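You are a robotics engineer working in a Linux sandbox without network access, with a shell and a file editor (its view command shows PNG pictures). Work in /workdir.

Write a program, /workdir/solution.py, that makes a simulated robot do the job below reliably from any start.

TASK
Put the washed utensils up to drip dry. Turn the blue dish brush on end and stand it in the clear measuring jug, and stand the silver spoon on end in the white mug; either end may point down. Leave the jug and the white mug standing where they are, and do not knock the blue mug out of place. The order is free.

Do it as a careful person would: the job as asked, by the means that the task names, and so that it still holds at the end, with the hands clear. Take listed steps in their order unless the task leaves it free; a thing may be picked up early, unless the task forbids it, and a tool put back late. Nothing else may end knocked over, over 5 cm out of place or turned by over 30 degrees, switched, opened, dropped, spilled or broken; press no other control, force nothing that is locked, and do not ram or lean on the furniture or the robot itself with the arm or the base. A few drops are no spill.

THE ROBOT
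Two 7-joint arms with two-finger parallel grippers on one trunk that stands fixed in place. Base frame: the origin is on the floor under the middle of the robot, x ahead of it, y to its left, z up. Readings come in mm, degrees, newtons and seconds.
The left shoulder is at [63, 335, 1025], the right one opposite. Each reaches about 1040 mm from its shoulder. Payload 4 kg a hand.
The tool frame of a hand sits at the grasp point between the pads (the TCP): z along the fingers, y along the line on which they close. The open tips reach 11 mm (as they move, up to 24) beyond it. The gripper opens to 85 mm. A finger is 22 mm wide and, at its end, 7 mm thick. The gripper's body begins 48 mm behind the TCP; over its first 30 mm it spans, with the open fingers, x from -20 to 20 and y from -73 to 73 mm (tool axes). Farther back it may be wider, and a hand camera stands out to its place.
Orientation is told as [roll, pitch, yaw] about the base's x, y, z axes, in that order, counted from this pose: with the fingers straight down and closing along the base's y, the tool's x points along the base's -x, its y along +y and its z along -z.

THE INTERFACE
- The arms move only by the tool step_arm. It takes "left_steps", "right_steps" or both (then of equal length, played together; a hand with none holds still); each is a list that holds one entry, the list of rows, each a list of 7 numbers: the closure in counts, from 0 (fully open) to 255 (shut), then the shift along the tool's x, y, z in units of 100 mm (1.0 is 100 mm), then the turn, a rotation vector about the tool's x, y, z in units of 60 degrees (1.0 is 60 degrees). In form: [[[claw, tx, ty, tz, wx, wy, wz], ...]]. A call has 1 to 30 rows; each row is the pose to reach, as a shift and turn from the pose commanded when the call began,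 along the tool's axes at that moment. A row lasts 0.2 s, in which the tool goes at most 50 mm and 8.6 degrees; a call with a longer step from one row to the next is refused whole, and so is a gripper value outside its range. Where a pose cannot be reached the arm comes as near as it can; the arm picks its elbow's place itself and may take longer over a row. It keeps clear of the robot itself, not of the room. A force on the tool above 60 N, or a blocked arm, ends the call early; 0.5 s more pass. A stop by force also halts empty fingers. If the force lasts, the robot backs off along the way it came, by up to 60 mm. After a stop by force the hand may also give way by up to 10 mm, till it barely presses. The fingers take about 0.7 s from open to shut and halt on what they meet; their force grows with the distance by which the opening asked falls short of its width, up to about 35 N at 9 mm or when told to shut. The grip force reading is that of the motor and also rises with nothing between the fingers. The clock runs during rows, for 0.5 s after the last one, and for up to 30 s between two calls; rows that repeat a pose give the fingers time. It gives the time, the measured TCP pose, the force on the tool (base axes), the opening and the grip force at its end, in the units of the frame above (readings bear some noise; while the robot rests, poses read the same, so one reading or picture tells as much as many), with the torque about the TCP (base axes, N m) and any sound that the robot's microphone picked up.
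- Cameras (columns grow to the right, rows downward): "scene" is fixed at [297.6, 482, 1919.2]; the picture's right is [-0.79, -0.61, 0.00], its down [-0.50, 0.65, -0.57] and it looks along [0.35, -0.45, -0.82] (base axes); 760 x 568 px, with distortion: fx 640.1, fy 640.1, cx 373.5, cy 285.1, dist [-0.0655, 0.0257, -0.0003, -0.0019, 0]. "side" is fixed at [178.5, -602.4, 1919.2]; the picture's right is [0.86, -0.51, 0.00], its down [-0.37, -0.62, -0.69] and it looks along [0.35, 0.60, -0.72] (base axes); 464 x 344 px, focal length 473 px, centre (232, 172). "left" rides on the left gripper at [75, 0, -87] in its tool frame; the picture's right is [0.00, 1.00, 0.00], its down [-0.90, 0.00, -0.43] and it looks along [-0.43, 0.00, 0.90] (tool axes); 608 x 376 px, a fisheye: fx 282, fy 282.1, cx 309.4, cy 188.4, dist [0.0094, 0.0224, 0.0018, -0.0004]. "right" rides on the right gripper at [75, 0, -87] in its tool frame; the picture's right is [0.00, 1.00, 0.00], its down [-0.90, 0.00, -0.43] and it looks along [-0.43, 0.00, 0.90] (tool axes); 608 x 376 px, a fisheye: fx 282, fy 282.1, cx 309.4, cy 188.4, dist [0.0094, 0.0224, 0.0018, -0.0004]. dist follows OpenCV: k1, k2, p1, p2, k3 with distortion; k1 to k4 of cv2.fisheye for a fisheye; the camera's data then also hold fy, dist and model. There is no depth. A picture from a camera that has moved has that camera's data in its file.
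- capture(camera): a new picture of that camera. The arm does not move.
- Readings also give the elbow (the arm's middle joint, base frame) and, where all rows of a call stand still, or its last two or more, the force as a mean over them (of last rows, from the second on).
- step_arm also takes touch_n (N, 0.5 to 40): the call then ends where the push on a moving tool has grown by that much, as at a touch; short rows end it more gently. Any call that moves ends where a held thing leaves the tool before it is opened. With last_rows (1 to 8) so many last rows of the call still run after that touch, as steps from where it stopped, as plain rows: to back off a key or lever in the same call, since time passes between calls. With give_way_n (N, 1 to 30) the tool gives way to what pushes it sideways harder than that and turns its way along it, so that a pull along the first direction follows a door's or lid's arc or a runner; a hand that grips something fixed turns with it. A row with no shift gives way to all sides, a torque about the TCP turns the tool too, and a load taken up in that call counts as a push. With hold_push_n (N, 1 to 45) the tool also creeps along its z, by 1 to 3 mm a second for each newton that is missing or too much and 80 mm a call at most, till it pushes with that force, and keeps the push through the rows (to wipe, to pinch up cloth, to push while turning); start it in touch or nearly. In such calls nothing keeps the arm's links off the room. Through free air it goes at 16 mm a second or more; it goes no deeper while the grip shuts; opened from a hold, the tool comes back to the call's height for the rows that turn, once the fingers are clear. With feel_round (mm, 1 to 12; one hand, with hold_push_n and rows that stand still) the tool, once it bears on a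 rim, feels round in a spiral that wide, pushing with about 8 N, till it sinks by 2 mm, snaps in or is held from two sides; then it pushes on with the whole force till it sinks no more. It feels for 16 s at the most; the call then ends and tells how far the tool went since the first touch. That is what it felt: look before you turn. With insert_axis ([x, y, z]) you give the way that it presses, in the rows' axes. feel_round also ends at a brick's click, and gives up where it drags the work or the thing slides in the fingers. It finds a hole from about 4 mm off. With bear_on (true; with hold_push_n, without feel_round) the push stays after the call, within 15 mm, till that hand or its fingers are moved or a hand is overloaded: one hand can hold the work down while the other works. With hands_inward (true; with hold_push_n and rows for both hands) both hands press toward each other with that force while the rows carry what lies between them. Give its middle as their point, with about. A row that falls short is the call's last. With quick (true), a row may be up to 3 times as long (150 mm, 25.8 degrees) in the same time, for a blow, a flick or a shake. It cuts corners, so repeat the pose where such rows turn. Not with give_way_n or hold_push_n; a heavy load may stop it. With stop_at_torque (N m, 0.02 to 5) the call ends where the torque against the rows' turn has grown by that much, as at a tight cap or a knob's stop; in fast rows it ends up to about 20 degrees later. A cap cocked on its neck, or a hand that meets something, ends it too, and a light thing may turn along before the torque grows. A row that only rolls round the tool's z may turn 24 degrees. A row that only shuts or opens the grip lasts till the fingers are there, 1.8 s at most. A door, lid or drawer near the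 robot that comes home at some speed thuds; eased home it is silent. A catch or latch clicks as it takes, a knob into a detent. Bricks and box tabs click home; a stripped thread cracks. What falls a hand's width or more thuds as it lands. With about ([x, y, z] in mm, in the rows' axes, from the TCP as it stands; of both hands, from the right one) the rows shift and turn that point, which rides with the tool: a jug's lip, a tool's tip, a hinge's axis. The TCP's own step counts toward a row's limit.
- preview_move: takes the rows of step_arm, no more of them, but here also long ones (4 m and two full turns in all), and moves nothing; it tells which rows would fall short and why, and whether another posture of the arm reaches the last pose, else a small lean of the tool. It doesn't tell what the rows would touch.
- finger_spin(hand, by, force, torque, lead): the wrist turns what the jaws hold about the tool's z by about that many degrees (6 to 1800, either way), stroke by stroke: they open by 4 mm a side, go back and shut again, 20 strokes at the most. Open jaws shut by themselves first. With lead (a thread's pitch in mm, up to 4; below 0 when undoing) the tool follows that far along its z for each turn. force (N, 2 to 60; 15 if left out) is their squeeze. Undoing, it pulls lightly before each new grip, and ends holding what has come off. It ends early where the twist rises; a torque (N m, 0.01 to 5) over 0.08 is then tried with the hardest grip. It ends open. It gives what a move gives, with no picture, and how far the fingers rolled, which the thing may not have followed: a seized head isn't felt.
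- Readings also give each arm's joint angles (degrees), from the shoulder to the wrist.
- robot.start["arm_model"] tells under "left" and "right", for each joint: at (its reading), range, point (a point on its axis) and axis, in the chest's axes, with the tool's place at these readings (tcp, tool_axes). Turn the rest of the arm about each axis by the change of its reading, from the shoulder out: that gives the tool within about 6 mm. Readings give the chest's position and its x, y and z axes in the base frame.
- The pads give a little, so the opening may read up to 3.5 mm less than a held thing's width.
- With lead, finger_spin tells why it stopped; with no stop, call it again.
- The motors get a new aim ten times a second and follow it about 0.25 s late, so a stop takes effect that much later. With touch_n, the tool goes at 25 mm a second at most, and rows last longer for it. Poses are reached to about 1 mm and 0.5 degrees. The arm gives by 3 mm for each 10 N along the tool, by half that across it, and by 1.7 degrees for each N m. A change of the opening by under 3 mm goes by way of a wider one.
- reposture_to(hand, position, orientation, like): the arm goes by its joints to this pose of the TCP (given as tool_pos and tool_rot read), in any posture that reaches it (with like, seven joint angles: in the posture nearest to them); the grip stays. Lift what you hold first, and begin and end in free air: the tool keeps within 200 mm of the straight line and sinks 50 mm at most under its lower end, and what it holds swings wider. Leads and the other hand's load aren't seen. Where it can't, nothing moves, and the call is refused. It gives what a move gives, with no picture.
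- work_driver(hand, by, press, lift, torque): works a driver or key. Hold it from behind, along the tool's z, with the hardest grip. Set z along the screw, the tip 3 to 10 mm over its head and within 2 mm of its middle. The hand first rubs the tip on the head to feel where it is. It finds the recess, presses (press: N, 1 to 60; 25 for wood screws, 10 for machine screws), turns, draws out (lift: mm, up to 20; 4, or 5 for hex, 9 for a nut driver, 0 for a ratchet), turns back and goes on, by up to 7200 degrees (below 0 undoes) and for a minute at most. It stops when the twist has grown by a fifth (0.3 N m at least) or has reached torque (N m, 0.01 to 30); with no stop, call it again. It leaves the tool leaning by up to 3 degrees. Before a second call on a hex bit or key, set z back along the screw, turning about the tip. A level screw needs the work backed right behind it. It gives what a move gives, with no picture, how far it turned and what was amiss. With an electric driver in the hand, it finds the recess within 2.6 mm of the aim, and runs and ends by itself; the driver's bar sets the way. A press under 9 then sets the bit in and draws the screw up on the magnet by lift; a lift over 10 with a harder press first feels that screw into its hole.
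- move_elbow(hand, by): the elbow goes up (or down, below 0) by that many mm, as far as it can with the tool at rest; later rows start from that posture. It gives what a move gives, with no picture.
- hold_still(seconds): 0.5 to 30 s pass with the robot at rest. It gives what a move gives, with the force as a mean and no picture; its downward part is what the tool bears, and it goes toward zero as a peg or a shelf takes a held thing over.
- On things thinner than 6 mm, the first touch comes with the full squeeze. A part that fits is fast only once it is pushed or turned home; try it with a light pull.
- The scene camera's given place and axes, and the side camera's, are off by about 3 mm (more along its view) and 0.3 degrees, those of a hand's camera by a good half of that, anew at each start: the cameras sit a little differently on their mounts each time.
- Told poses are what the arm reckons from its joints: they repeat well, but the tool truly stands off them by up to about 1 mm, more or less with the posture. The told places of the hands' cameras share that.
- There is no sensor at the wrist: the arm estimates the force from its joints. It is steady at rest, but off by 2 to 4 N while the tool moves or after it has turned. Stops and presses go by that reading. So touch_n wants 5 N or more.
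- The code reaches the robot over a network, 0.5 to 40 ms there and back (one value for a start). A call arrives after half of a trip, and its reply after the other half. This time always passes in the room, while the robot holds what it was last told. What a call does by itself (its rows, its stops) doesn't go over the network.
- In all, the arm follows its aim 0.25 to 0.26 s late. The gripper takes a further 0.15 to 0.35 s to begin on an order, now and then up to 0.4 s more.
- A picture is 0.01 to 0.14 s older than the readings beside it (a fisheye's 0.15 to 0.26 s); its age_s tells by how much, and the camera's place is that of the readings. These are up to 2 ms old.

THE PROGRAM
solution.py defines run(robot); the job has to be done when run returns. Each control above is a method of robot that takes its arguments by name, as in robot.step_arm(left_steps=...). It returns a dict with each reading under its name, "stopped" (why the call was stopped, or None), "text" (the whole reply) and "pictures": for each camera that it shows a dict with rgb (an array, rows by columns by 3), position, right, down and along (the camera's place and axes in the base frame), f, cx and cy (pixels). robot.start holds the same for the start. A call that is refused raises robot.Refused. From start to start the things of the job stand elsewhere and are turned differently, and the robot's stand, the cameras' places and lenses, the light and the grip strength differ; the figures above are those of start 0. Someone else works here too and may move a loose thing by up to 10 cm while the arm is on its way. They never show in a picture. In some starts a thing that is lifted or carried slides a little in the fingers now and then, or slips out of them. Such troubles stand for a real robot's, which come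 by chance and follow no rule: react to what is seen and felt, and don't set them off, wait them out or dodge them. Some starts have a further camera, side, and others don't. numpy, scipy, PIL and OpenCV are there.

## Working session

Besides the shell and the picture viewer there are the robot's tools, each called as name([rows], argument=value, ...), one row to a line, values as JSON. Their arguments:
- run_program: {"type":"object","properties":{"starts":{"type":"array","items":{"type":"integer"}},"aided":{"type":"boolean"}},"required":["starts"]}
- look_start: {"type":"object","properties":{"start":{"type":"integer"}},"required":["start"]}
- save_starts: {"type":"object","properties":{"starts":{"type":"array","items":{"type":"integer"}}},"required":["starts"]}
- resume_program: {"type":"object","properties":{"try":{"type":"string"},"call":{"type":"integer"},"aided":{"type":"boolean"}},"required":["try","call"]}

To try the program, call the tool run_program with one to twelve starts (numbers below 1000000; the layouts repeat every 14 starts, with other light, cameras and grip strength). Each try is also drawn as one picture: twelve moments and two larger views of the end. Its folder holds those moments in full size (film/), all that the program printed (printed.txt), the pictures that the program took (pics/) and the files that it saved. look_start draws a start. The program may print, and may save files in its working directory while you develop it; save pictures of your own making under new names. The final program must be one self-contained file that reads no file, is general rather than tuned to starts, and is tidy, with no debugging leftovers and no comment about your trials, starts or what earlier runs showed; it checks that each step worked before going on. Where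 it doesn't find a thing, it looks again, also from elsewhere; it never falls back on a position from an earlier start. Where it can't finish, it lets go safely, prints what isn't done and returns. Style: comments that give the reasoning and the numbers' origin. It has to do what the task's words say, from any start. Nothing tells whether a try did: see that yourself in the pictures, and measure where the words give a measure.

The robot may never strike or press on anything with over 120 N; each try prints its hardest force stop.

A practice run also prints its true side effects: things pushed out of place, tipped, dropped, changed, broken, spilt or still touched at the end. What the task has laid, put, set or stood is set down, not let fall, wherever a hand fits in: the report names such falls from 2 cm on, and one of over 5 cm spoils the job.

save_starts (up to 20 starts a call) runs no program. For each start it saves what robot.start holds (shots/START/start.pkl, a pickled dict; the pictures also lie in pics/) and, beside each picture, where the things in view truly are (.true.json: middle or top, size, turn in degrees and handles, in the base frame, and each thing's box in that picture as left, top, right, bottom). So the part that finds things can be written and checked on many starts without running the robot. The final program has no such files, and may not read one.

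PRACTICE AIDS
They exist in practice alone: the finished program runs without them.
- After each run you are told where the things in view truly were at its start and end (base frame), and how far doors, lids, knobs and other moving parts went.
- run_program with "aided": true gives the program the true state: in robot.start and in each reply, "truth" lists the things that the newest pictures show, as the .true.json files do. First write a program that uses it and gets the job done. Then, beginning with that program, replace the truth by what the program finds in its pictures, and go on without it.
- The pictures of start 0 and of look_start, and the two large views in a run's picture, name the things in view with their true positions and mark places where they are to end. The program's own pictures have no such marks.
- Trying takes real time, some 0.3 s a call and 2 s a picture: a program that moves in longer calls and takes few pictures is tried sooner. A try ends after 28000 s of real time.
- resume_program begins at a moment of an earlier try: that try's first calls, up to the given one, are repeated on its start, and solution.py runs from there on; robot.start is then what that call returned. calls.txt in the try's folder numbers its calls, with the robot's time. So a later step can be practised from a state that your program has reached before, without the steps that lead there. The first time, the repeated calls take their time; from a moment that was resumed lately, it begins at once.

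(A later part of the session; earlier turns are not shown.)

```bash
cd /workdir; ls; wc -l src/*.py; cat mk.sh; cat src/00_head.py src/05_things.py src/20_arm.py
```

```text
base.py
dev_aided.py
dev_drag.py
dev_drop.py
dev_grip.py
dev_prof.py
dev_tail.py
dset.py
e1.py
e10.py
e11.py
e12.py
e13.py
e14.py
e15.py
e16.py
e17.py
e18.py
e19.py
e2.py
e20.py
e21.py
e22.py
e23.py
e24.py
e25.py
e26.py
e27.py
e28.py
e28.sh
e29.py
e3.py
e30.py
e31.py
e32.py
e33.py
e34.py
e35.py
e36.py
e37.py
e38.py
e39.py
e4.py
e40.py
e41.py
e42.py
e43.py
e44.py
e45.py
e46.py
e5.py
e6.py
e7.py
e8.py
e9.py
ed.py
lib.py
lint.py
mk.sh
mkdd.py
mkw.py
mont.py
par.sh
pics
reg.py
rep.sh
runs
shots
sim.py
sol_026.py
solution.py
src
src_022
src_025
src_026
src_sim
start0
sub.py
t1.py
t10.py
t11.py
t11.sh
t12.py
t13.py
t14.py
t15.py
t16.py
t17.py
t18.py
t19.py
t2.py
t3.py
t4.py
t5.py
t6.py
t7.py
t8.py
t9.py
v
   85 src/00_head.py
  123 src/05_things.py
  200 src/20_arm.py
  141 src/25_view.py
  241 src/26_find.py
   91 src/27_counter.py
  204 src/30_room.py
  290 src/40_plan.py
  447 src/90_job.py
 1822 total
cd /workdir; cat src/*.py > solution.py; [ "$1" = final ] || cat dev_tail.py >> solution.py; python3 -c "import ast;ast.parse(open('solution.py').read())"; wc -l solution.py
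"""Stand the dish brush in the measuring jug and the spoon in the white mug.

The hands' cameras survey the counter, and the known shapes of the things are fitted to their pictures. Each
utensil is then looked at closely, gripped across its handle, turned head down over its vessel, lowered till it
touches the bottom, leant toward the rim and let go. Every step is checked by touch or sight; after a setback
(a slip, a thing moved) the utensil is sought again and the errand begins anew.

Lengths are in mm and angles in radians, in the base frame, unless a name or comment says otherwise.
"""
from copy import copy
from dataclasses import dataclass
from functools import cached_property
from itertools import combinations, islice

import cv2
import numpy as np
from scipy import ndimage
from scipy.spatial import ConvexHull
from scipy.spatial.transform import Rotation, Slerp

UP = np.array([0.0, 0.0, 1.0])


class Setback(Exception):
    """A step did not work out; the caller looks again and has another go."""


class Slip(Setback):
    """A held thing was lost. That comes by chance, and says nothing against the plan."""


# ---------------------------------------------------------------- geometry

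def norm(v):
    return np.linalg.norm(v, axis=-1)


def unit(v):
    v = np.asarray(v, float)
    return v / (norm(v)[..., None] + 1e-12)


def turn(rotvec):
    """Rotation matrices for rotation vectors of any leading shape."""
    rotvec = np.asarray(rotvec, float)
    return Rotation.from_rotvec(rotvec.reshape(-1, 3)).as_matrix().reshape(rotvec.shape + (3,))


def turn_vector(matrix):
    return Rotation.from_matrix(matrix.reshape(-1, 3, 3)).as_rotvec().reshape(matrix.shape[:-1])


def rotate(matrix, v):
    return (matrix @ np.asarray(v, float)[..., None])[..., 0]


def transposed(matrix):
    return np.swapaxes(matrix, -1, -2)


def heading(angle):
    """Level unit vectors at these angles from the base's x."""
    return np.stack([np.cos(angle), np.sin(angle), np.zeros_like(angle, float)], -1)


def bearing(v):
    return np.arctan2(v[..., 1], v[..., 0])


def bell(distance, width):
    return np.exp(-(distance / width) ** 2)


def grid(*axes):
    """All combinations, one to a row."""
    return np.stack(np.meshgrid(*axes, indexing="ij"), -1).reshape(-1, len(axes))


def at_height(places, z):
    return np.concatenate([places[..., :2], np.full(places.shape[:-1] + (1,), z)], -1)


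RING = heading(np.linspace(0, 2 * np.pi, 16, endpoint=False))


# ---------------------------------------------------------------- the things (shapes measured on close pictures)

@dataclass(frozen=True, eq=False)
class Vessel:
    name: str
    look: str               # "clear", "blue" or "white"
    foot_radius: float
    rim_radius: float
    height: float
    floor: float            # height of the inside bottom
    handle: np.ndarray      # rows of distance from the axis and height, along the handle's middle
    posts: tuple            # upright cylinders that cover it: distance toward the handle, radius, height
    least_score: float      # about two thirds of what a clear view of it scores


@dataclass(frozen=True, eq=False)
class Utensil:
    """Its own frame lies on the counter under its middle, x toward the head and z up.

    A lying pose is the x and y of its middle, its yaw, and its roll: after a fall it may lie any side up.
    """
    name: str
    look: str               # "blue" or "chrome"
    vessel: Vessel
    spine: np.ndarray       # rows of x, z, half width and half thickness along it
    keel: tuple             # one more such row, for what the head stands on
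    neck: float             # x where the head begins
    balance: float          # x of its centre of mass
    rolls: tuple            # degrees at which it can also come to rest
    balls: np.ndarray       # rows of x, z and radius that cover it
    grips: tuple            # to stand it by, head down: x of each grip, and a cost
    other_grips: tuple      # x of further grips, to lay it elsewhere by
    tilts: tuple            # degrees by which the fingers may point toward the head, the best first
    lean: float             # from the middle of the vessel's bottom to just short of its rim
    blind_cost: float       # of a grip from which the hand's camera doesn't see the head
    least_score: float      # about two thirds of what a clear view of it scores

    def point(self, x):
        """The middle of the handle at x."""
        return np.stack([x, 0 * x, np.interp(x, self.spine[:, 0], self.spine[:, 1])], -1)

    def tangent(self, x):
        return unit(self.point(x + 10) - self.point(x - 10))

    def width(self, x, closing):
        """What fingers feel that grip it at x, closing along this direction of its frame."""
        section = [np.interp([x - 8, x + 8], self.spine[:, 0], half).max() for half in self.spine.T[2:]]
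        return 2 * norm(closing[..., 1:] * section)

    @cached_property
    def stations(self):
        """The spine's rows at even steps along the outline."""
        way = np.concatenate([[0], np.cumsum(norm(np.diff(self.spine[:, ::2], axis=0)))])
        return np.column_stack([np.interp(np.linspace(0, way[-1], 38), way, column) for column in self.spine.T])

    @cached_property
    def rests(self):
        """Rolls, and for each the pitch and the height of its middle where its centre of mass lies lowest."""
        x, z, half_width, half_thickness = np.vstack([self.stations, self.keel]).T
        rolls, slopes = np.linspace(0, 2 * np.pi, 72, endpoint=False), np.linspace(-0.25, 0.25, 101)
        cos, sin = np.cos(rolls)[:, None], np.sin(rolls)[:, None]
        underside = (z - self.middle) * cos - np.hypot(half_width * sin, half_thickness * cos)
        support = (underside[:, None] - slopes[:, None] * (x - self.balance)).min(-1)
        slope = slopes[support.argmax(1)]
        return rolls, np.arctan(slope), slope * self.balance - support.max(1)

    @property
    def middle(self):
        return (self.spine[:, 1] + self.spine[:, 3]).max() / 2

    def lying_frames(self, poses, top):
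        """Its origins and axes in lying poses."""
        rolls, pitches, heights = self.rests
        pitch, height = (np.interp(poses[..., 3], rolls, values, period=2 * np.pi) for values in (pitches, heights))
        axes = Rotation.from_euler("ZYX", np.stack([poses[..., 2], pitch, poses[..., 3]], -1)).as_matrix()
        return at_height(poses, top) + np.multiply.outer(height, UP) - self.middle * axes[..., 2], axes

    def centres(self, origins, axes):
        """Where its balls are, for frames of any leading shape."""
        return origins[..., None, :] + np.insert(self.balls[:, :2], 1, 0, axis=1) @ transposed(axes)


MUG_HANDLE = np.array([[44, 80], [56, 82], [67, 74], [72, 58], [68, 41], [56, 30], [44, 28]], float)
MUG_POSTS = ((0, 39, 95), (60, 19, 88))
WHITE_MUG = Vessel("white mug", "white", 38, 39, 95, 10, MUG_HANDLE, MUG_POSTS, 0.5)
BLUE_MUG = Vessel("blue mug", "blue", 38, 39, 95, 10, MUG_HANDLE, MUG_POSTS, 0.7)
JUG = Vessel("measuring jug", "clear", 48, 60, 145, 7,
             np.array([[66, 133], [80, 134], [92, 130], [96, 110], [96, 85], [95, 60], [94, 40]], float),
             ((0, 60, 145), (83, 19, 142), (-56, 16, 145)), 0.33)
KETTLE = Vessel("kettle", "white", 88, 65, 215, 0,
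                np.array([[75, 195], [105, 197], [128, 188], [135, 150], [133, 110], [125, 70], [95, 55]], float),
                ((0, 92, 220), (0, 25, 248), (115, 35, 212)), 0.45)
VESSELS = (JUG, WHITE_MUG, BLUE_MUG, KETTLE)

# The nearer the head it is taken, the deeper it lies in the pads and the better it is balanced; at -53 the
# fingers still end 20 mm over the jug's rim. It goes head down, since head up it would lean by over 40 degrees.
BRUSH = Utensil(
    "dish brush", "blue", JUG,
    spine=np.array([[-125, 6, 1, 1], [-121, 6, 8, 4], [-113, 7, 11, 6], [-90, 9, 12, 7], [-65, 13, 12, 7.5],
                    [-42, 18, 11.5, 7], [-20, 23, 10, 7], [0, 27, 8.5, 6], [20, 30, 8, 6], [40, 32, 8, 6],
                    [60, 33, 9, 6], [78, 32, 10, 6], [86, 31, 16, 7], [99, 31, 20.5, 7], [112, 31, 16, 6],
                    [120, 31, 2, 3]], float),
    keel=(100, 3, 24, 3), neck=70, balance=15, rolls=(-140, -100, 100, 140),
    balls=np.array([[-113, 7, 12], [-78, 11, 13], [-42, 18, 12], [-8, 25, 11], [26, 31, 10], [60, 33, 11],
                    [100, 19, 26]], float),
    grips=((-53, 0.0), (-70, 3.0)), other_grips=(15, -30, 40, 58, -65, -90, -110),
    tilts=(12, 22, 2, 32, -8, -18), lean=np.radians(19), blind_cost=0.0, least_score=0.37)

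# The handle lies flat at its end, so it is taken where it has risen to 9 mm; that is still
# 120 mm from the bowl's tip, and the mug is 85 mm deep.
SPOON = Utensil(
    "spoon", "chrome", WHITE_MUG,
    spine=np.array([[-94, 2, 1, 1], [-89, 2, 5.5, 1.3], [-65, 3, 5.7, 1.3], [-40, 6, 5.2, 1.3], [-20, 10, 4.5, 1.3],
                    [0, 14, 3.6, 1.5], [16, 16, 3, 1.5], [31, 17, 2.6, 1.5], [35, 15, 7.5, 2], [42, 14, 14, 3],
                    [52, 13.5, 18.5, 4], [63, 13.5, 19.8, 4], [75, 13.5, 17.5, 4], [86, 14, 12, 3], [93, 14, 5, 2],
                    [95, 14, 0.5, 1]], float),
    keel=(63, 6, 10, 6), neck=30, balance=25, rolls=(180,),
    balls=np.array([[-88, 2, 6], [-60, 4, 6], [-32, 8, 6], [-4, 13, 6], [25, 17, 6], [60, 12, 19],
                    [84, 13, 10]], float),
    grips=((-26, 0.0), (-38, 2.5)), other_grips=(-5, 18, -35, -60, -82),
    tilts=(12, 22, 2, 30), lean=np.radians(20), blind_cost=2.0, least_score=0.3)


# ---------------------------------------------------------------- arms

TOOL_AT_ZERO = np.diag([-1.0, 1.0, -1.0])       # the tool's axes where roll, pitch and yaw read 0
FULL_OPENING = 85.0
TIP_REACH = 24.0                                # the most that the fingertips stand beyond the TCP
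FINGER_HALF_WIDTH = 11.0
CAMERA_PLACE = np.array([75.0, 0.0, -87.0])     # the hand's camera, in the tool frame
CAMERA_AXES = np.array([[0, 1, 0], [-0.902, 0, -0.431], [-0.431, 0, 0.902]])

# Balls (x, y, z, radius in the tool frame) that cover the hand, measured on pictures of it.
HAND_BALLS = np.array([
    [0, 24, 8, 14], [0, -24, 8, 14],                                    # fingertips, half open
    [0, 34, -24, 20], [0, -34, -24, 20], [0, 48, -64, 25], [0, -48, -64, 25],      # their links
    [0, 0, -78, 35], [0, 0, -120, 44], [0, 0, -170, 44], [0, 0, -220, 44],         # body
    [0, 0, -265, 44], [0, 0, -309, 50],                                 # wrist
    [80, 0, -99, 27], [58, 24, -150, 28], [58, -24, -150, 28], [-40, 0, -102, 28],  # camera, boxes
], float)
TIP_BALLS, FINGER_BALLS = 2, 6
LINK_RADIUS = 52.0
LINK_STATIONS = np.linspace(0, 1, 6)[:, None]
BALL_RADII = np.concatenate([HAND_BALLS[:, 3], np.full(2 * len(LINK_STATIONS), LINK_RADIUS)])


def rows_needed(places, rots):
    """For each step of tool paths, at just under a row's limits of 50 mm and 8.6 degrees."""
    angles = np.degrees(norm(turn_vector(transposed(rots[:-1]) @ rots[1:])))
    return np.maximum(norm(np.diff(places, axis=0)) / 44, angles / 7.5)


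class Arm:
    """One arm: its kinematics (for whole batches of postures) and its moves."""

    def __init__(self, link, name):
        self.link, self.name = link, name
        start = link.robot.start
        model = start["arm_model"][name]
        chest, origin = np.array(start["chest axes"]).T, np.array(start["chest position"])
        self.zero = np.radians(model["at"])
        self.low, self.high = np.radians(model["range"]).T
        self.points = np.array(model["point"]) @ chest.T + origin
        self.axes = unit(model["axis"]) @ chest.T
        self.crosses = np.cross(np.eye(3), self.axes[:, None])
        self.tcp = chest @ model["tcp"] + origin
        self.tool = Rotation.from_matrix(chest @ np.array(model["tool_axes"]).T).as_matrix()
        self.shoulder = self.points[1]
        self.claw = 0

    def read(self, what):
        return np.array(self.link.latest[f"{self.name}_{what}"], float)

    @property
    def joints(self):
        return np.radians(self.read("joint angles"))

    @property
    def pose(self):
        rot = Rotation.from_euler("xyz", self.read("tool_rot"), degrees=True).as_matrix()
        return self.read("tool_pos"), rot @ TOOL_AT_ZERO

    @property
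    def opening(self):
        return float(self.read("gripper_width"))

    @property
    def holding(self):
        """The thinnest that can be between the fingers is the spoon's handle on edge, 2.6 mm."""
        return self.claw == 255 and self.opening > 1.2

    def forward(self, q):
        """The TCP, the tool's axes, and each joint's point and axis."""
        change = q - self.zero
        rot, shift, points, axes = np.eye(3), np.zeros(change.shape[:-1] + (3,)), [], []
        for i, cross in enumerate(self.crosses):
            points.append(rot @ self.points[i] + shift)
            angle = change[..., i, None, None]
            rot = rot @ (np.eye(3) + np.sin(angle) * cross + (1 - np.cos(angle)) * (cross @ cross))
            axes.append(rot @ self.axes[i])
            shift = points[-1] - rot @ self.points[i]
        return rot @ self.tcp + shift, rot @ self.tool, np.stack(points, -2), np.stack(axes, -2)

    def balls(self, q):
        """The centres that go with BALL_RADII."""
        place, rot, points, _ = self.forward(q)
        shoulder, elbow, wrist = (points[..., i, None, :] for i in (1, 3, 5))
        return np.concatenate([place[..., None, :] + HAND_BALLS[:, :3] @ transposed(rot),
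                               wrist + (elbow - wrist) * LINK_STATIONS,
                               elbow + (shoulder - elbow) * LINK_STATIONS], -2)

    def strain(self, q):
        """Near 0 with the joints mid-range; 1 for each joint at its end."""
        return (((2 * q - self.low - self.high) / (self.high - self.low)) ** 8).sum(-1)

    def step(self, q, place, rot, relax=0.0):
        """One least-squares step toward a pose, and the miss before it (a radian counts 300 mm).

        With relax, the arm's spare freedom raises the elbow and leaves the joints' ends.
        """
        now, now_rot, points, axes = self.forward(q)
        miss = np.concatenate([(place - now) / 300, turn_vector(rot @ transposed(now_rot))], -1)
        size = norm(miss)
        miss *= np.minimum(1, 0.4 / (size + 1e-9))[..., None]
        columns = np.concatenate([np.cross(axes, now[..., None, :] - points) / 300, axes], -1)
        wish = np.zeros_like(q)
        if relax:
            wish -= 1.5 * relax * ((2 * q - self.low - self.high) / (self.high - self.low)) ** 5
            lever = points[..., 3:4, :] - points[..., :3, :]
            wish[..., :3] += relax * np.cross(axes[..., :3, :], lever)[..., 2] / 420
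        jacobian = transposed(columns)
        rest = miss - rotate(jacobian, wish)
        change = wish + (columns @ np.linalg.solve(jacobian @ columns + 1e-3 * np.eye(6), rest[..., None]))[..., 0]
        # Plans stay a degree off the joints' ends, but a real joint may already stand there.
        return np.clip(q + change, np.minimum(q, self.low + 0.02), np.maximum(q, self.high - 0.02)), 300 * size

    def solve(self, place, rot):
        """Elbow-up postures for a batch of poses, and by how much each misses."""
        q = np.tile(np.radians([0.0, 25, 0, 75, 0, 60, 0]), (len(place), 1))
        home = self.forward(q[0])[0]
        q[:, 0] = (bearing(place - self.shoulder) - bearing(home - self.shoulder)) * self.axes[0, 2]
        _, guess, _, axes = self.forward(q)
        roll = turn_vector(rot @ transposed(guess))
        q[:, 6] = np.clip((roll * axes[:, 6]).sum(-1), self.low[6] + 0.3, self.high[6] - 0.3)
        for k in range(45):
            q, miss = self.step(q, place, rot, relax=0.15 if k < 36 else 0.0)
        return q, miss

    def track(self, q, places, rots):
        """The postures along tool paths (steps first), and each path's worst miss.

        The controller follows rows by the least change of its joints, so doing the same here
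        tells where the elbow and the wrist will be.
        """
        q = np.broadcast_to(q, places.shape[1:-1] + (7,))
        postures, worst = [], 0.0
        for place, rot in zip(places, rots):
            for _ in range(3):
                q, miss = self.step(q, place, rot)
            postures.append(q)
            worst = np.maximum(worst, miss)
        return np.array(postures), worst

    def _rows(self, places, rots, **options):
        here, rot = self.pose
        shifts, turns = (places - here) @ rot / 100, np.degrees(turn_vector(rot.T @ rots)) / 60
        rows = [[self.claw, *shift.tolist(), *w.tolist()] for shift, w in zip(shifts, turns)]
        return self.link.call("step_arm", **{f"{self.name}_steps": [rows]}, **options)

    def follow(self, places, rots, pace=1.0, **options):
        """Go from here along a path; pace 1 is just under a row's limit. Tells why it stopped, if it did."""
        here, rot = self.pose
        places, rots = np.concatenate([[here], places]), np.concatenate([[rot], rots])
        done = np.concatenate([[0], np.cumsum(rows_needed(places, rots) + 1e-6)])
        marks = np.linspace(0, done[-1], int(np.ceil(done[-1] / pace)) + 1)[1:]
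        places = np.stack([np.interp(marks, done, column) for column in places.T], -1)
        rots = Slerp(done, Rotation.from_matrix(rots))(marks).as_matrix()
        # Rows are turns from the call's first pose, so one call must stay under half a turn.
        for part in np.array_split(np.arange(len(marks)), int(np.ceil(len(marks) / min(30, 21 / pace)))):
            stopped = self._rows(places[part], rots[part], **options)["stopped"]
            if stopped:
                return stopped
            if norm(self.pose[0] - places[part[-1]]) > 12:
                return "the arm fell short"
        return None

    def shift(self, by, pace=0.5, **options):
        here, rot = self.pose
        return self.follow([here + by], [rot], pace, **options)

    def feel_down(self, depth):
        """Go down by depth at most; tells whether the tool came to bear on something.

        The estimated force drifts by as much as a touch, so only a second stop at the same height counts.
        """
        goal, last = self.pose[0][2] - depth, np.inf
        while self.pose[0][2] > goal + 1 and self.shift((goal - self.pose[0][2]) * UP, 0.08, touch_n=5):
            if last - self.pose[0][2] < 2.5:
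                return True
            last = self.pose[0][2]
        return False

    def set_opening(self, width):
        self.claw = int(round(255 * (1 - width / FULL_OPENING)))
        self.link.call("step_arm", **{f"{self.name}_steps": [[[self.claw, 0, 0, 0, 0, 0, 0]] * 2]})


class Link:
    """The robot, its arms and its newest readings."""

    def __init__(self, robot):
        self.robot, self.latest = robot, robot.start
        self.arms = [Arm(self, "left"), Arm(self, "right")]
        self.fixed_cameras = [name for name in ("scene", "side") if name in robot.start["pictures"]]

    def call(self, control, **arguments):
        self.latest = getattr(self.robot, control)(**arguments)
        return self.latest

    def other(self, arm):
        return self.arms[1 - self.arms.index(arm)]
```

```bash
cd /workdir; cat src/30_room.py src/40_plan.py
```

```text
# ---------------------------------------------------------------- room and free moves

UNSEEN_HEIGHT = 255.0   # a kettle's; kept free over the counter until it has been surveyed


class Room:
    """What the arms must keep clear of: the counter, upright cylinders on it, a fence, each other."""

    def __init__(self, link):
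        self.link = link
        self.top = USUAL_TOP
        self.counter = None
        self.vessels = {}                   # vessel: x, y and the direction of its handle
        self.posts = {}                     # thing: rows of x, y, radius, height over the counter
        self.standing = set()               # utensils that go with their vessel, should it be moved
        self.fence = np.zeros((0, 3))       # outward normal and offset of each side

    def set_counter(self, counter):
        """The fence goes round the robot, the vessels and the wide part of the counter: wall and tap stay outside."""
        self.counter = counter
        parts, _ = ndimage.label(rounded(counter.likely > 0, 60))
        wide = counter.plane[parts == np.bincount(parts.ravel(), parts.ravel() > 0).argmax()]
        discs = [arm.shoulder + 350 * RING for arm in self.link.arms]
        discs += [self.rim(vessel) + (vessel.rim_radius + 20) * RING for vessel in self.vessels]
        self.fence = ConvexHull(np.concatenate([wide, *discs])[:, :2]).equations

    def set_vessel(self, vessel, place):
        self.vessels[vessel] = place
        self.posts[vessel] = [(*(place + out * heading(place[2]))[:2], *size) for out, *size in vessel.posts]
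        for utensil in self.standing:
            self.set_standing(utensil)

    def set_lying(self, utensil, pose):
        self.standing.discard(utensil)
        centres = utensil.centres(*utensil.lying_frames(pose, 0.0))
        radii = utensil.balls[:, 2]
        self.posts[utensil] = [(x, y, radius + 6, z + radius) for (x, y, z), radius in zip(centres, radii)]

    def set_standing(self, utensil):
        """It may come to lean any way, its upper end up to 0.43 of its length off the vessel's axis."""
        self.standing.add(utensil)
        length = np.ptp(utensil.spine[:, 0])
        self.posts[utensil] = [(*self.vessels[utensil.vessel][:2], 0.43 * length, length)]

    def rim(self, vessel):
        return at_height(self.vessels[vessel], self.top + vessel.height)

    def fence_gaps(self, points):
        return -(points[..., :2] @ self.fence[:, :2].T + self.fence[:, 2]).max(-1, initial=-500.0)

    def gaps(self, centres, radii, skip=()):
        """Each ball's distance from the posts and the fence."""
        gap = self.fence_gaps(centres)
        for thing, posts in self.posts.items():
            for x, y, radius, height in posts if thing not in skip else ():
                out = np.hypot(centres[..., 0] - x, centres[..., 1] - y) - radius
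                over = centres[..., 2] - self.top - height
                gap = np.minimum(gap, np.where((out > 0) & (over > 0), np.hypot(out, over), np.maximum(out, over)))
        return gap - radii

    def arm_gap(self, arm, q, skip=(), tips_down=False, alone=False):
        """The least clearance of an arm in each posture; with tips_down the fingertips may reach the counter."""
        centres = arm.balls(q)
        over = centres[..., 2] - self.top - BALL_RADII
        over[..., :len(HAND_BALLS)] -= 0 if self.counter else UNSEEN_HEIGHT
        if tips_down:
            over[..., :TIP_BALLS] = np.inf
        gap = np.minimum(self.gaps(centres, BALL_RADII, skip), over).min(-1)
        if alone:
            return gap
        # The controller keeps a berth of its own between the arms: 50 mm more stays out of it.
        other = self.link.other(arm)
        for centre, radius in zip(other.balls(other.joints), BALL_RADII):
            gap = np.minimum(gap, (norm(centres - centre) - BALL_RADII).min(-1) - radius - 50)
        return gap


ROUTE_GAP = 22.0        # covers the corners that the lagging arm cuts and the error of what was seen
WORK_GAP = 6.0          # the same for slow, straight moves
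REACH_MISS = 3.0
SHARES = np.linspace(0, 1, 49)      # where a route is checked: about every 20 mm or 4 degrees


@dataclass
class Route:
    places: np.ndarray
    rots: np.ndarray
    end: np.ndarray         # the posture that the arm really arrives in
    cost: float


def drop_risk(room, middles):
    """About 1 where a load that slipped would fall off the counter or onto a vessel.

    It may bounce aside, and the farther the higher it falls from.
    """
    height = np.maximum(0, middles[..., 2] - room.top)
    leeway = room.counter.inland(middles, surely=True)
    for vessel, place in room.vessels.items():
        leeway = np.minimum(leeway, norm(middles[..., :2] - place[:2]) - vessel.rim_radius + 30)
    return np.exp(-np.maximum(0, leeway) / (10 + height / 2)) + np.maximum(0, -leeway) / 50 + (height / 500) ** 2


def joint_paths(arm, start, goal, toward=None):
    """Tool paths (steps first) between two postures, straight in the joints or by way of other postures.

    With toward, ways that swing toward this place are among them.
    """
    ends = np.array([start, goal])
    places, rots = arm.forward(ends)[:2]
    # Lifting is tried with the tool drawn toward the shoulder too, since the arm reaches less far up there.
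    lifts = [height * UP + inward * unit((arm.shoulder - places) * [1, 1, 0])
             for height, inward in ((0, 0), (60, 0), (120, 30), (200, 80))]
    if toward is not None:
        lifts += [height * UP + aside * unit((toward - places) * [1, 1, 0])
                  for height, aside in grid((0, 50), (70, 140))]
    raised = np.tile(ends, (len(lifts), 1, 1))
    for _ in range(12):
        raised = arm.step(raised, places + np.array(lifts), rots)[0]
    ways = [(u, v) for u in raised[:, 0] for v in np.delete(raised[:, 1], 3, axis=0)]
    for k, swerve in enumerate(np.random.default_rng(0).normal(0, 0.25, (24, 7))):
        u, v = raised[k % 3 + 1, 0], raised[k % 2, 1]
        middle = np.clip((u + v) / 2 + swerve - [0, 0.15, 0, 0, 0, 0, 0], arm.low + 0.1, arm.high - 0.1)
        ways += [(u, middle), (middle, v)]
    corners = np.array([(start, u, v, goal) for u, v in ways])
    lengths = np.cumsum(norm(np.diff(corners, axis=1, prepend=corners[:, :1])) + 1e-6, 1)
    paths = np.array([[np.interp(SHARES * length[-1], length, joint) for joint in way.T]
                      for way, length in zip(corners, lengths)])
    return arm.forward(paths.transpose(2, 0, 1))[:2]


def low_paths(room, arm, start, goal, load):
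    """Tool paths that take a load low to some place mid-counter, do most of the turn there, and rise only then."""
    def ramp(begin, end):
        return np.interp(SHARES, [begin, end], [0, 1])[:, None, None]

    places, rots = arm.forward(start + (0.4 * ramp(0, 1) + 0.6 * ramp(0.25, 0.75)) * (goal - start))[:2]
    balls = np.vstack([load, HAND_BALLS])
    centres = balls[:, :3] @ transposed(rots)
    # The point that is led lies under the load's middle, level with the lowest part of load and hand.
    led = centres[..., :len(load), :].mean(-2)
    led[..., 2] = (centres[..., 2] - balls[:, 3]).min(-1)
    first, last = (places + led)[[0, -1], 0]
    stops = at_height(room.counter.places(50, 60), first[2])
    paths = first + ramp(0, 0.25) * (stops - first) + ramp(0.75, 1) * (last - stops) * [1, 1, 0]
    paths = np.concatenate([paths + ramp(*span) * (last - first) * UP for span in ((0.3, 0.75), (0.65, 0.85))], 1)
    return paths - led, np.broadcast_to(rots, paths.shape + (3,))


def plan_route(room, arm, start, goal, load=None, skip=()):
    """The cheapest clear Route between two postures, or None.

    load holds the balls (x, y, z, radius in the tool frame) of what the hand carries.
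    """
    if load is None:
        places, rots = joint_paths(arm, start, goal)
    else:
        kinds = joint_paths(arm, start, goal, room.counter.middle), low_paths(room, arm, start, goal, load)
        places, rots = (np.concatenate(parts, 1) for parts in zip(*kinds))
    postures, miss = arm.track(start, places, rots)
    gaps = room.arm_gap(arm, postures, skip)
    cost = 0.5 * norm(np.diff(postures, axis=0)).sum(0) + arm.strain(postures).max(0) + arm.strain(postures[-1])
    if load is not None:
        centres = places[:, :, None] + load[:, :3] @ transposed(rots)
        over = centres[..., 2] - room.top - load[:, 3]
        gaps = np.minimum(gaps, np.minimum(room.gaps(centres, load[:, 3], skip), over).min(-1))
        cost += 0.4 * (rows_needed(places, rots) * drop_risk(room, centres[1:].mean(-2))).sum(0)
    # A tight place at either end may be left or entered, as long as the way there is no tighter.
    needed = np.minimum(gaps[0] + norm(places - places[0]) / 8,
                        np.maximum(gaps[-1], WORK_GAP) + norm(places - places[-1]) / 8)
    cost += np.maximum(0, 50 - gaps).mean(0) / 10
    cost[(miss > REACH_MISS) | (gaps < np.minimum(ROUTE_GAP, needed - 2)).any(0)] = np.inf
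    best = np.argmin(cost)
    return Route(places[1:, best], rots[1:, best], postures[-1, best], cost[best]) if np.isfinite(cost[best]) else None


def camera_poses(eyes, target, upward):
    """Tool poses from which the hand's camera looks at a point, the picture's top toward upward."""
    along = unit(target - eyes)
    right = unit(np.cross(along, upward))
    rots = np.stack([right, np.cross(along, right), along], -1) @ CAMERA_AXES
    rots = Rotation.from_matrix(rots).as_matrix()
    return eyes - rots @ CAMERA_PLACE, rots


def plan_view(room, arm, target, distance, turned, tilted, alone):
    """Postures from which an arm's camera sees a point well, the best first, each with its cost.

    The best eye is on the shoulder's side of the point, swung round by turned, and off the vertical by tilted.
    """
    outward = bearing(target - arm.shoulder)
    swing, tilt, stretch, roll = grid(np.radians(np.arange(-90, 91, 30)), np.radians([12, 25, 38, 52, 65]),
                                      (1, 1.25, 1.6, 2.1), np.radians([-30, 0, 30])).T
    rays = heading(outward + swing) * np.sin(tilt)[:, None] - np.cos(tilt)[:, None] * UP
    eyes = target - rays * distance * stretch[:, None]
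    q, miss = arm.solve(*camera_poses(eyes, target, heading(outward + swing / 2 + roll) + 0.5 * UP))
    gap = room.arm_gap(arm, q, alone=alone)
    # The more level the look, the more it matters from which side it comes.
    cost = (4 * (stretch - 1) + 6 * tilted * np.abs(tilt - tilted) + 2.3 * tilted * np.abs(swing - turned)
            + 0.4 * np.abs(roll) + 3 * arm.strain(q) + np.maximum(0, 60 - gap) / 20)
    cost[(miss > 1) | (gap < ROUTE_GAP + 5)] = np.inf
    return [(cost[i], arm, q[i]) for i in np.argsort(cost)[:6] if np.isfinite(cost[i])]


# ---------------------------------------------------------------- planning a pick and a stand

GRIP_OPENING = 44.0     # 10 mm to spare on each side of the brush's handle
TIP_GAP = 0.8           # between the shut fingertips and the counter
POISE = 55.0            # the hand waits this far over its grip for a last look
LIFT = 35.0             # and lifts by this much before it sets off
HOVER = 28.0            # the lower end waits this far over the rim
SLANTS = np.radians([-12, -6, 0, 6, 12])    # going down at 12 degrees, a handle still passes the rim by 15 mm


@dataclass
class Hold:
    """How a utensil lies in the tool frame. The arrays have a leading axis, for many candidates."""
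    origin: np.ndarray
    axes: np.ndarray
    grip: np.ndarray        # x of the grip on the utensil

    def pick(self, index):
        return Hold(self.origin[index], self.axes[index], self.grip[index])

    def load(self, utensil):
        """The first candidate's balls, as plan_route takes them."""
        return np.column_stack([utensil.centres(self.origin[0], self.axes[0]), utensil.balls[:, 2]])

    def foot(self, utensil):
        """The centre and radius of the ball at the lower end, and the direction to it from the grip."""
        x, z, radius = utensil.balls[-1]
        centre = np.array([x, 0, z])
        down = unit(centre - utensil.point(self.grip))
        return self.origin + rotate(self.axes, centre), radius, rotate(self.axes, down)


@dataclass
class Way:
    """A way to take a utensil."""
    cost: float
    arm: Arm
    grip: np.ndarray        # a row of grip_table
    poised: np.ndarray      # the posture over it
    spot: np.ndarray = None     # a pose to lay it in, if it can't be stood from where it lies


def grip_table(utensil, grips, tilts, skews=(0,)):
    """Rows of x on the utensil, the fingers' tilt toward its head, side, skew and cost.

    side is 1 with the hand's camera toward the head, else -1. Fingers that close askew swing the utensil into line.
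    """
    return np.array([(x, np.radians(tilt), side, np.radians(skew),
                      cost + 0.3 * rank + utensil.blind_cost * (side < 0) + abs(skew) / 5)
                     for x, cost in grips for rank, tilt in enumerate(tilts) for side in (1, -1) for skew in skews])


def grip_costs(arm, grips, failed):
    """A place at which this arm's hold has failed costs 1 more each time, so that others get their turn."""
    return grips[:, -1] + [failed.count((arm, x)) for x in grips[:, 0]]


def squared(grip):
    """The same grip once the utensil has swung into line."""
    return grip * [1, 1, 1, 0, 1]


def swung(lying, x, angles):
    """Lying poses turned about the place x on the utensil."""
    poses = lying + np.outer(angles, [0, 0, 1, 0])
    poses[:, :2] += x[:, None] * (heading(lying[..., 2]) - heading(poses[:, 2]))[:, :2]
    return poses


def fingertip_drop(tilt, reach=TIP_REACH):
    """How far the fingers' lowest corner lies under the TCP."""
    return reach * np.cos(tilt) + FINGER_HALF_WIDTH * np.abs(np.sin(tilt))


def grip_poses(utensil, lying, top, grips):
    """Tool poses that take a lying utensil across its handle, and the holds they give."""
    grip, tilt, side, skew, _ = np.broadcast_to(grips, (max(lying.size // 4, grips.size // 5), 5)).T
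    origins, axes = utensil.lying_frames(swung(lying, grip, skew), top)
    forward = heading(bearing(rotate(axes, utensil.tangent(grip))))
    cos, sin = np.cos(tilt)[:, None], np.sin(tilt)[:, None]
    z, x = sin * forward - cos * UP, side[:, None] * (cos * forward + sin * UP)
    rots = np.stack([x, np.cross(z, x), z], -1)
    points = origins + rotate(axes, utensil.point(grip))
    # The fingertips end just over the counter, unless the handle would then lie behind the TCP.
    places = points - z * np.maximum(top + TIP_GAP + fingertip_drop(tilt) - points[:, 2], 0)[:, None] / cos
    return places, rots, Hold(rotate(transposed(rots), origins - places), transposed(rots) @ axes, grip)


def reach_costs(room, arm, utensil, lying, grips, start=None):
    """For lying poses and grips: the postures poised over them, those after the lift, and the costs."""
    places, rots, _ = grip_poses(utensil, lying, room.top, grips)
    start = arm.solve(places + POISE * UP, rots)[0] if start is None else start
    way = places + np.array([POISE, LIFT, 15, -4, LIFT])[:, None, None] * UP
    postures, miss = arm.track(start, way, np.stack([rots] * len(way)))
    gaps = room.arm_gap(arm, postures, skip=(utensil,), tips_down=True, alone=True).min(0)
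    return postures[0], postures[-1], work_cost(arm, postures, miss, gaps)


def work_cost(arm, postures, miss, gaps):
    """Infinite where it can't be done. Joints near their ends and narrow gaps leave nothing for corrections."""
    cost = 3 * arm.strain(postures).max(0) + np.maximum(0, 30 - gaps) / 8
    return np.where((miss < REACH_MISS) & (gaps > WORK_GAP), cost, np.inf)


def hover_poses(room, utensil, hold, azimuth, slant):
    """Tool poses with the lower end over the vessel's middle and the fingers pointing along azimuth.

    slant is the angle by which the utensil leans away from the hand.
    """
    foot, radius, down = hold.foot(utensil)
    ahead = unit(UP - down * down[:, 2:])           # the tool's z, square to the utensil
    away = heading(azimuth)
    hinge = np.cross(UP, away)
    upright = (np.stack([away, -hinge, np.broadcast_to(-UP, away.shape)], -1)
               @ np.stack([ahead, np.cross(down, ahead), down], -2))
    rots = turn(hinge * slant[:, None]) @ upright
    return room.rim(utensil.vessel) + (HOVER + radius) * UP - rotate(rots, foot), rots


def slant_of(utensil, hold, rots):
    down = rotate(rots, hold.foot(utensil)[2])
    return -np.arcsin((down * heading(bearing(rots[..., 2]))).sum(-1))


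def lean_path(utensil, hold, places, rots):
    """Tip a standing utensil away from the hand, its lower end staying where it is."""
    foot = hold.foot(utensil)[0]
    angles = utensil.lean - np.maximum(0, slant_of(utensil, hold, rots))
    leaned = turn(unit(np.cross(UP, rots[..., 2])) * angles[:, None] * np.linspace(0, 1, 4)[1:, None, None]) @ rots
    return places + rotate(rots, foot) - rotate(leaned, foot), leaned


def back_off_path(place, rot):
    """Draw the open fingers off the utensil, then rise."""
    return np.stack([place - 35 * rot[..., 2], place - 75 * rot[..., 2] + 40 * UP]), np.stack([rot, rot])


def stand_cost(room, arm, utensil, hold, q, alone=True):
    """What it costs to go down from hovering postures, lean and back off."""
    vessel = utensil.vessel
    places, rots = arm.forward(q)[:2]
    down = places - np.linspace(0, HOVER + vessel.height - vessel.floor, 6)[:, None, None] * UP, np.stack([rots] * 6)
    lean = lean_path(utensil, hold, down[0][-1], rots)
    back = back_off_path(lean[0][-1], lean[1][-1])
    postures, miss = arm.track(q, *(np.concatenate(parts) for parts in zip(down, lean, back)))
    gaps = room.arm_gap(arm, postures, (utensil,), alone=alone).min(0)
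    return work_cost(arm, postures, miss, gaps) + 20 * np.abs(slant_of(utensil, hold, rots))


def hover_choices(room, arm, utensil, holds, slants):
    """For each hold: the hovering postures from all sides, and their costs."""
    azimuths = bearing(room.rim(utensil.vessel) - arm.shoulder) + np.radians(np.arange(-120, 121, 10))
    count = len(holds.grip)
    index, azimuth, slant = grid(np.arange(count), azimuths, slants).T
    holds = holds.pick(index.astype(int))
    q, miss = arm.solve(*hover_poses(room, utensil, holds, azimuth, slant))
    cost = np.where(miss < 1, stand_cost(room, arm, utensil, holds, q), np.inf)
    return q.reshape(count, -1, 7), cost.reshape(count, -1)


def cheapest(costs, count):
    """The indices of the lowest finite costs."""
    order = np.argsort(costs)[:count]
    return order[np.isfinite(costs[order])]


def plan_carry(room, arm, utensil, hold, start, spot=None, grip=None):
    """A Route for a held utensil to a hover from which it can be stood, or to over a spot; else None."""
    load = hold.load(utensil)
    if spot is not None:
        grip = squared(grip)
        route = plan_route(room, arm, start, reach_costs(room, arm, utensil, spot, grip)[1][0], load, (utensil,))
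        return route if route and np.isfinite(reach_costs(room, arm, utensil, spot, grip, route.end)[2][0]) else None
    (goals,), (costs,) = hover_choices(room, arm, utensil, hold, SLANTS)
    routes = []
    for i in cheapest(costs + 0.5 * norm(goals - start), 6):
        route = plan_route(room, arm, start, goals[i], load, (utensil,))
        if route:
            route.cost += stand_cost(room, arm, utensil, hold, route.end[None])[0]
            routes += [route] if np.isfinite(route.cost) else []
        if len(routes) == 2:
            break
    return min(routes, key=lambda route: route.cost, default=None)


def lying_gaps(room, utensil, poses):
    """For each of its balls in lying poses: how far it is from other things, and how far inside the counter's edge."""
    centres = utensil.centres(*utensil.lying_frames(poses, room.top))
    return room.gaps(centres, utensil.balls[:, 2], (utensil,)), room.counter.inland(centres, surely=True)


def free_spots(room, utensil, roll):
    """Poses in which the utensil would lie wholly on the counter, with room round it."""
    places = room.counter.places(40, 50)
    index, yaw = grid(np.arange(len(places)), np.radians(np.arange(0, 360, 30))).T
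    spots = np.column_stack([places[index.astype(int)], yaw, np.full(len(yaw), roll)])
    return spots[np.minimum(*lying_gaps(room, utensil, spots)).min(1) > 35]


def relay_grips(room, utensil, lying):
    """All grips by which it could be laid elsewhere; the farther from its balance, the likelier it droops."""
    # At a skew of 25 degrees, the brush's handle just fits between the fingers.
    grips = grip_table(utensil, [(x, ((x - utensil.balance) / 45) ** 2) for x in utensil.other_grips],
                       (0, 15, -15, 30, -30, 45, -45), (0, 25, -25))
    x, tilt, _, skew, _ = grips.T
    short_of_head = x + FINGER_HALF_WIDTH + 1.6 * utensil.middle * np.maximum(0, np.tan(-tilt)) <= utensil.neck
    gaps = np.array([lying_gaps(room, utensil, swung(lying, x, share * skew))[0] for share in (0, 0.5, 1)])
    return grips[short_of_head & (gaps >= np.minimum(gaps[0], WORK_GAP)).all((0, 2))]


def plan_relays(room, utensil, lying, failed, standing):
    """Ways to lay the utensil where it can be taken better. standing: for each arm, grips and their costs."""
    spots = free_spots(room, utensil, lying[3])
    spots = spots[lying_apart(spots, lying) > 60]       # any nearer, and nothing would be gained
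    if not len(spots):
        return []
    onward = np.full(len(spots), np.inf)
    for arm, grips, costs in standing:
        for side in (1, -1):
            for i in cheapest(np.where(grips[:, 2] == side, costs, np.inf), 2):
                onward = np.minimum(onward, costs[i] + reach_costs(room, arm, utensil, spots, grips[i])[2])
    # A short way leaves it less time to slip, and mid-counter it is safest from being pushed off.
    onward += lying_apart(spots, lying) / 300 + np.maximum(0, 130 - room.counter.inland(spots, surely=True)) / 100
    best = cheapest(onward, 150)
    grips, ways = relay_grips(room, utensil, lying), []
    for arm in room.link.arms if len(best) else ():
        poised, lifted, costs = reach_costs(room, arm, utensil, lying, grips)
        costs += grip_costs(arm, grips, failed)
        for i in cheapest(costs, 6):
            _, there, laying = reach_costs(room, arm, utensil, spots[best], squared(grips[i]))
            # A second pick is a second chance for things to go wrong: 3 more.
            totals = 3 + costs[i] + 0.3 * norm(there - lifted[i]) + laying + onward[best]
            ways += [Way(totals[k], arm, grips[i], poised[i], spots[best[k]]) for k in cheapest(totals, 2)]
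    return ways


def plan_ways(room, utensil, lying, failed):
    """Ways to take a lying utensil, the best first. failed lists the arm and the x of each hold that failed."""
    grips = grip_table(utensil, utensil.grips, utensil.tilts)
    holds = grip_poses(utensil, lying, room.top, grips)[2]
    ways, standing = [], []
    for arm in room.link.arms:
        poised, lifted, costs = reach_costs(room, arm, utensil, lying, grips)
        # Leaning toward the hand it reaches a vessel 60 mm farther off. The other slants are kept in reserve.
        hovering, stand_costs = hover_choices(room, arm, utensil, holds, [0.0, SLANTS[0]])
        stand_costs += grip_costs(arm, grips, failed)[:, None]
        costs += (stand_costs + 0.5 * norm(hovering - lifted[:, None])).min(1)
        ways += [Way(costs[i], arm, grips[i], poised[i]) for i in cheapest(costs, 6)]
        standing.append((arm, grips, stand_costs.min(1)))
    # Laying it elsewhere first hardly ever costs under 7, so that is only worked out when needed.
    yield from sorted((way for way in ways if way.cost < 7), key=lambda way: way.cost)
    others = [way for way in ways if way.cost >= 7] + plan_relays(room, utensil, lying, failed, standing)
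    yield from sorted(others, key=lambda way: way.cost)


DRAG = 70.0             # beside a vessel, the hand needs about this much more room than the utensil does


def plan_drags(room, utensil, lying):
    """Ways to draw a utensil out of a tight place by one end, under the shut fingertips, the best first.

    Unlike a grip, this lets the hand turn its narrow side to what is in the way and lean away from it.
    Each is a cost, an arm, its posture poised over that end, and the drag.
    """
    ends = utensil.balls[1, 0], utensil.keel[0]
    x, way, swerve, tilt, spin = grid(ends, *(np.radians(angles) for angles in (
        np.arange(0, 360, 30), (-45, 0, 45), (15, 35), (0, 90, 180, 270)))).T
    drags, aside = DRAG * heading(way), heading(way + swerve)
    # The other end trails behind.
    span = (2 * x - sum(ends))[:, None] * heading(lying[2])
    turned = (bearing(span + drags) - bearing(span) + np.pi) % (2 * np.pi) - np.pi
    gaps, inland = np.swapaxes([lying_gaps(room, utensil, swung(lying, x, share * turned) + share * drags @ np.eye(3, 4))
                                for share in (0, 0.3, 0.6, 1)], 0, 1)
    gain = np.minimum(gaps[-1], 100).mean(1) - np.minimum(gaps[0], 100).mean(1)
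    good = ((gaps >= np.minimum(gaps[0] - 1, WORK_GAP)) & (inland >= np.minimum(inland[0] - 1, 30))).all((0, 2))
    good &= (gain > 8) & ((unit(span) * drags).sum(1) > -0.3 * DRAG)
    rots = turn(np.cross(UP, aside) * tilt[:, None]) @ turn(np.outer(way + swerve + spin, UP)) @ TOOL_AT_ZERO
    # It is the fingertips' lower edge, 7 to 11 mm off their middle, that bears on the utensil.
    origin, axes = utensil.lying_frames(lying, room.top)
    places = origin + utensil.point(x) @ axes.T - TIP_REACH * rots[..., 2] - 9 * aside
    path = np.array([places + POISE * UP, places, places + drags / 2, places + drags, places + drags + POISE * UP])
    choices = []
    for arm in room.link.arms:
        postures, miss = arm.track(arm.solve(path[0], rots)[0], path, np.stack([rots] * len(path)))
        gaps = room.arm_gap(arm, postures, skip=(utensil,), tips_down=True, alone=True).min(0)
        costs = np.where(good, work_cost(arm, postures, miss, gaps) - gain / 5, np.inf)
        choices += [(costs[i], arm, postures[0, i], drags[i]) for i in cheapest(costs, 6)]
    return sorted(choices, key=lambda choice: choice[0])
```

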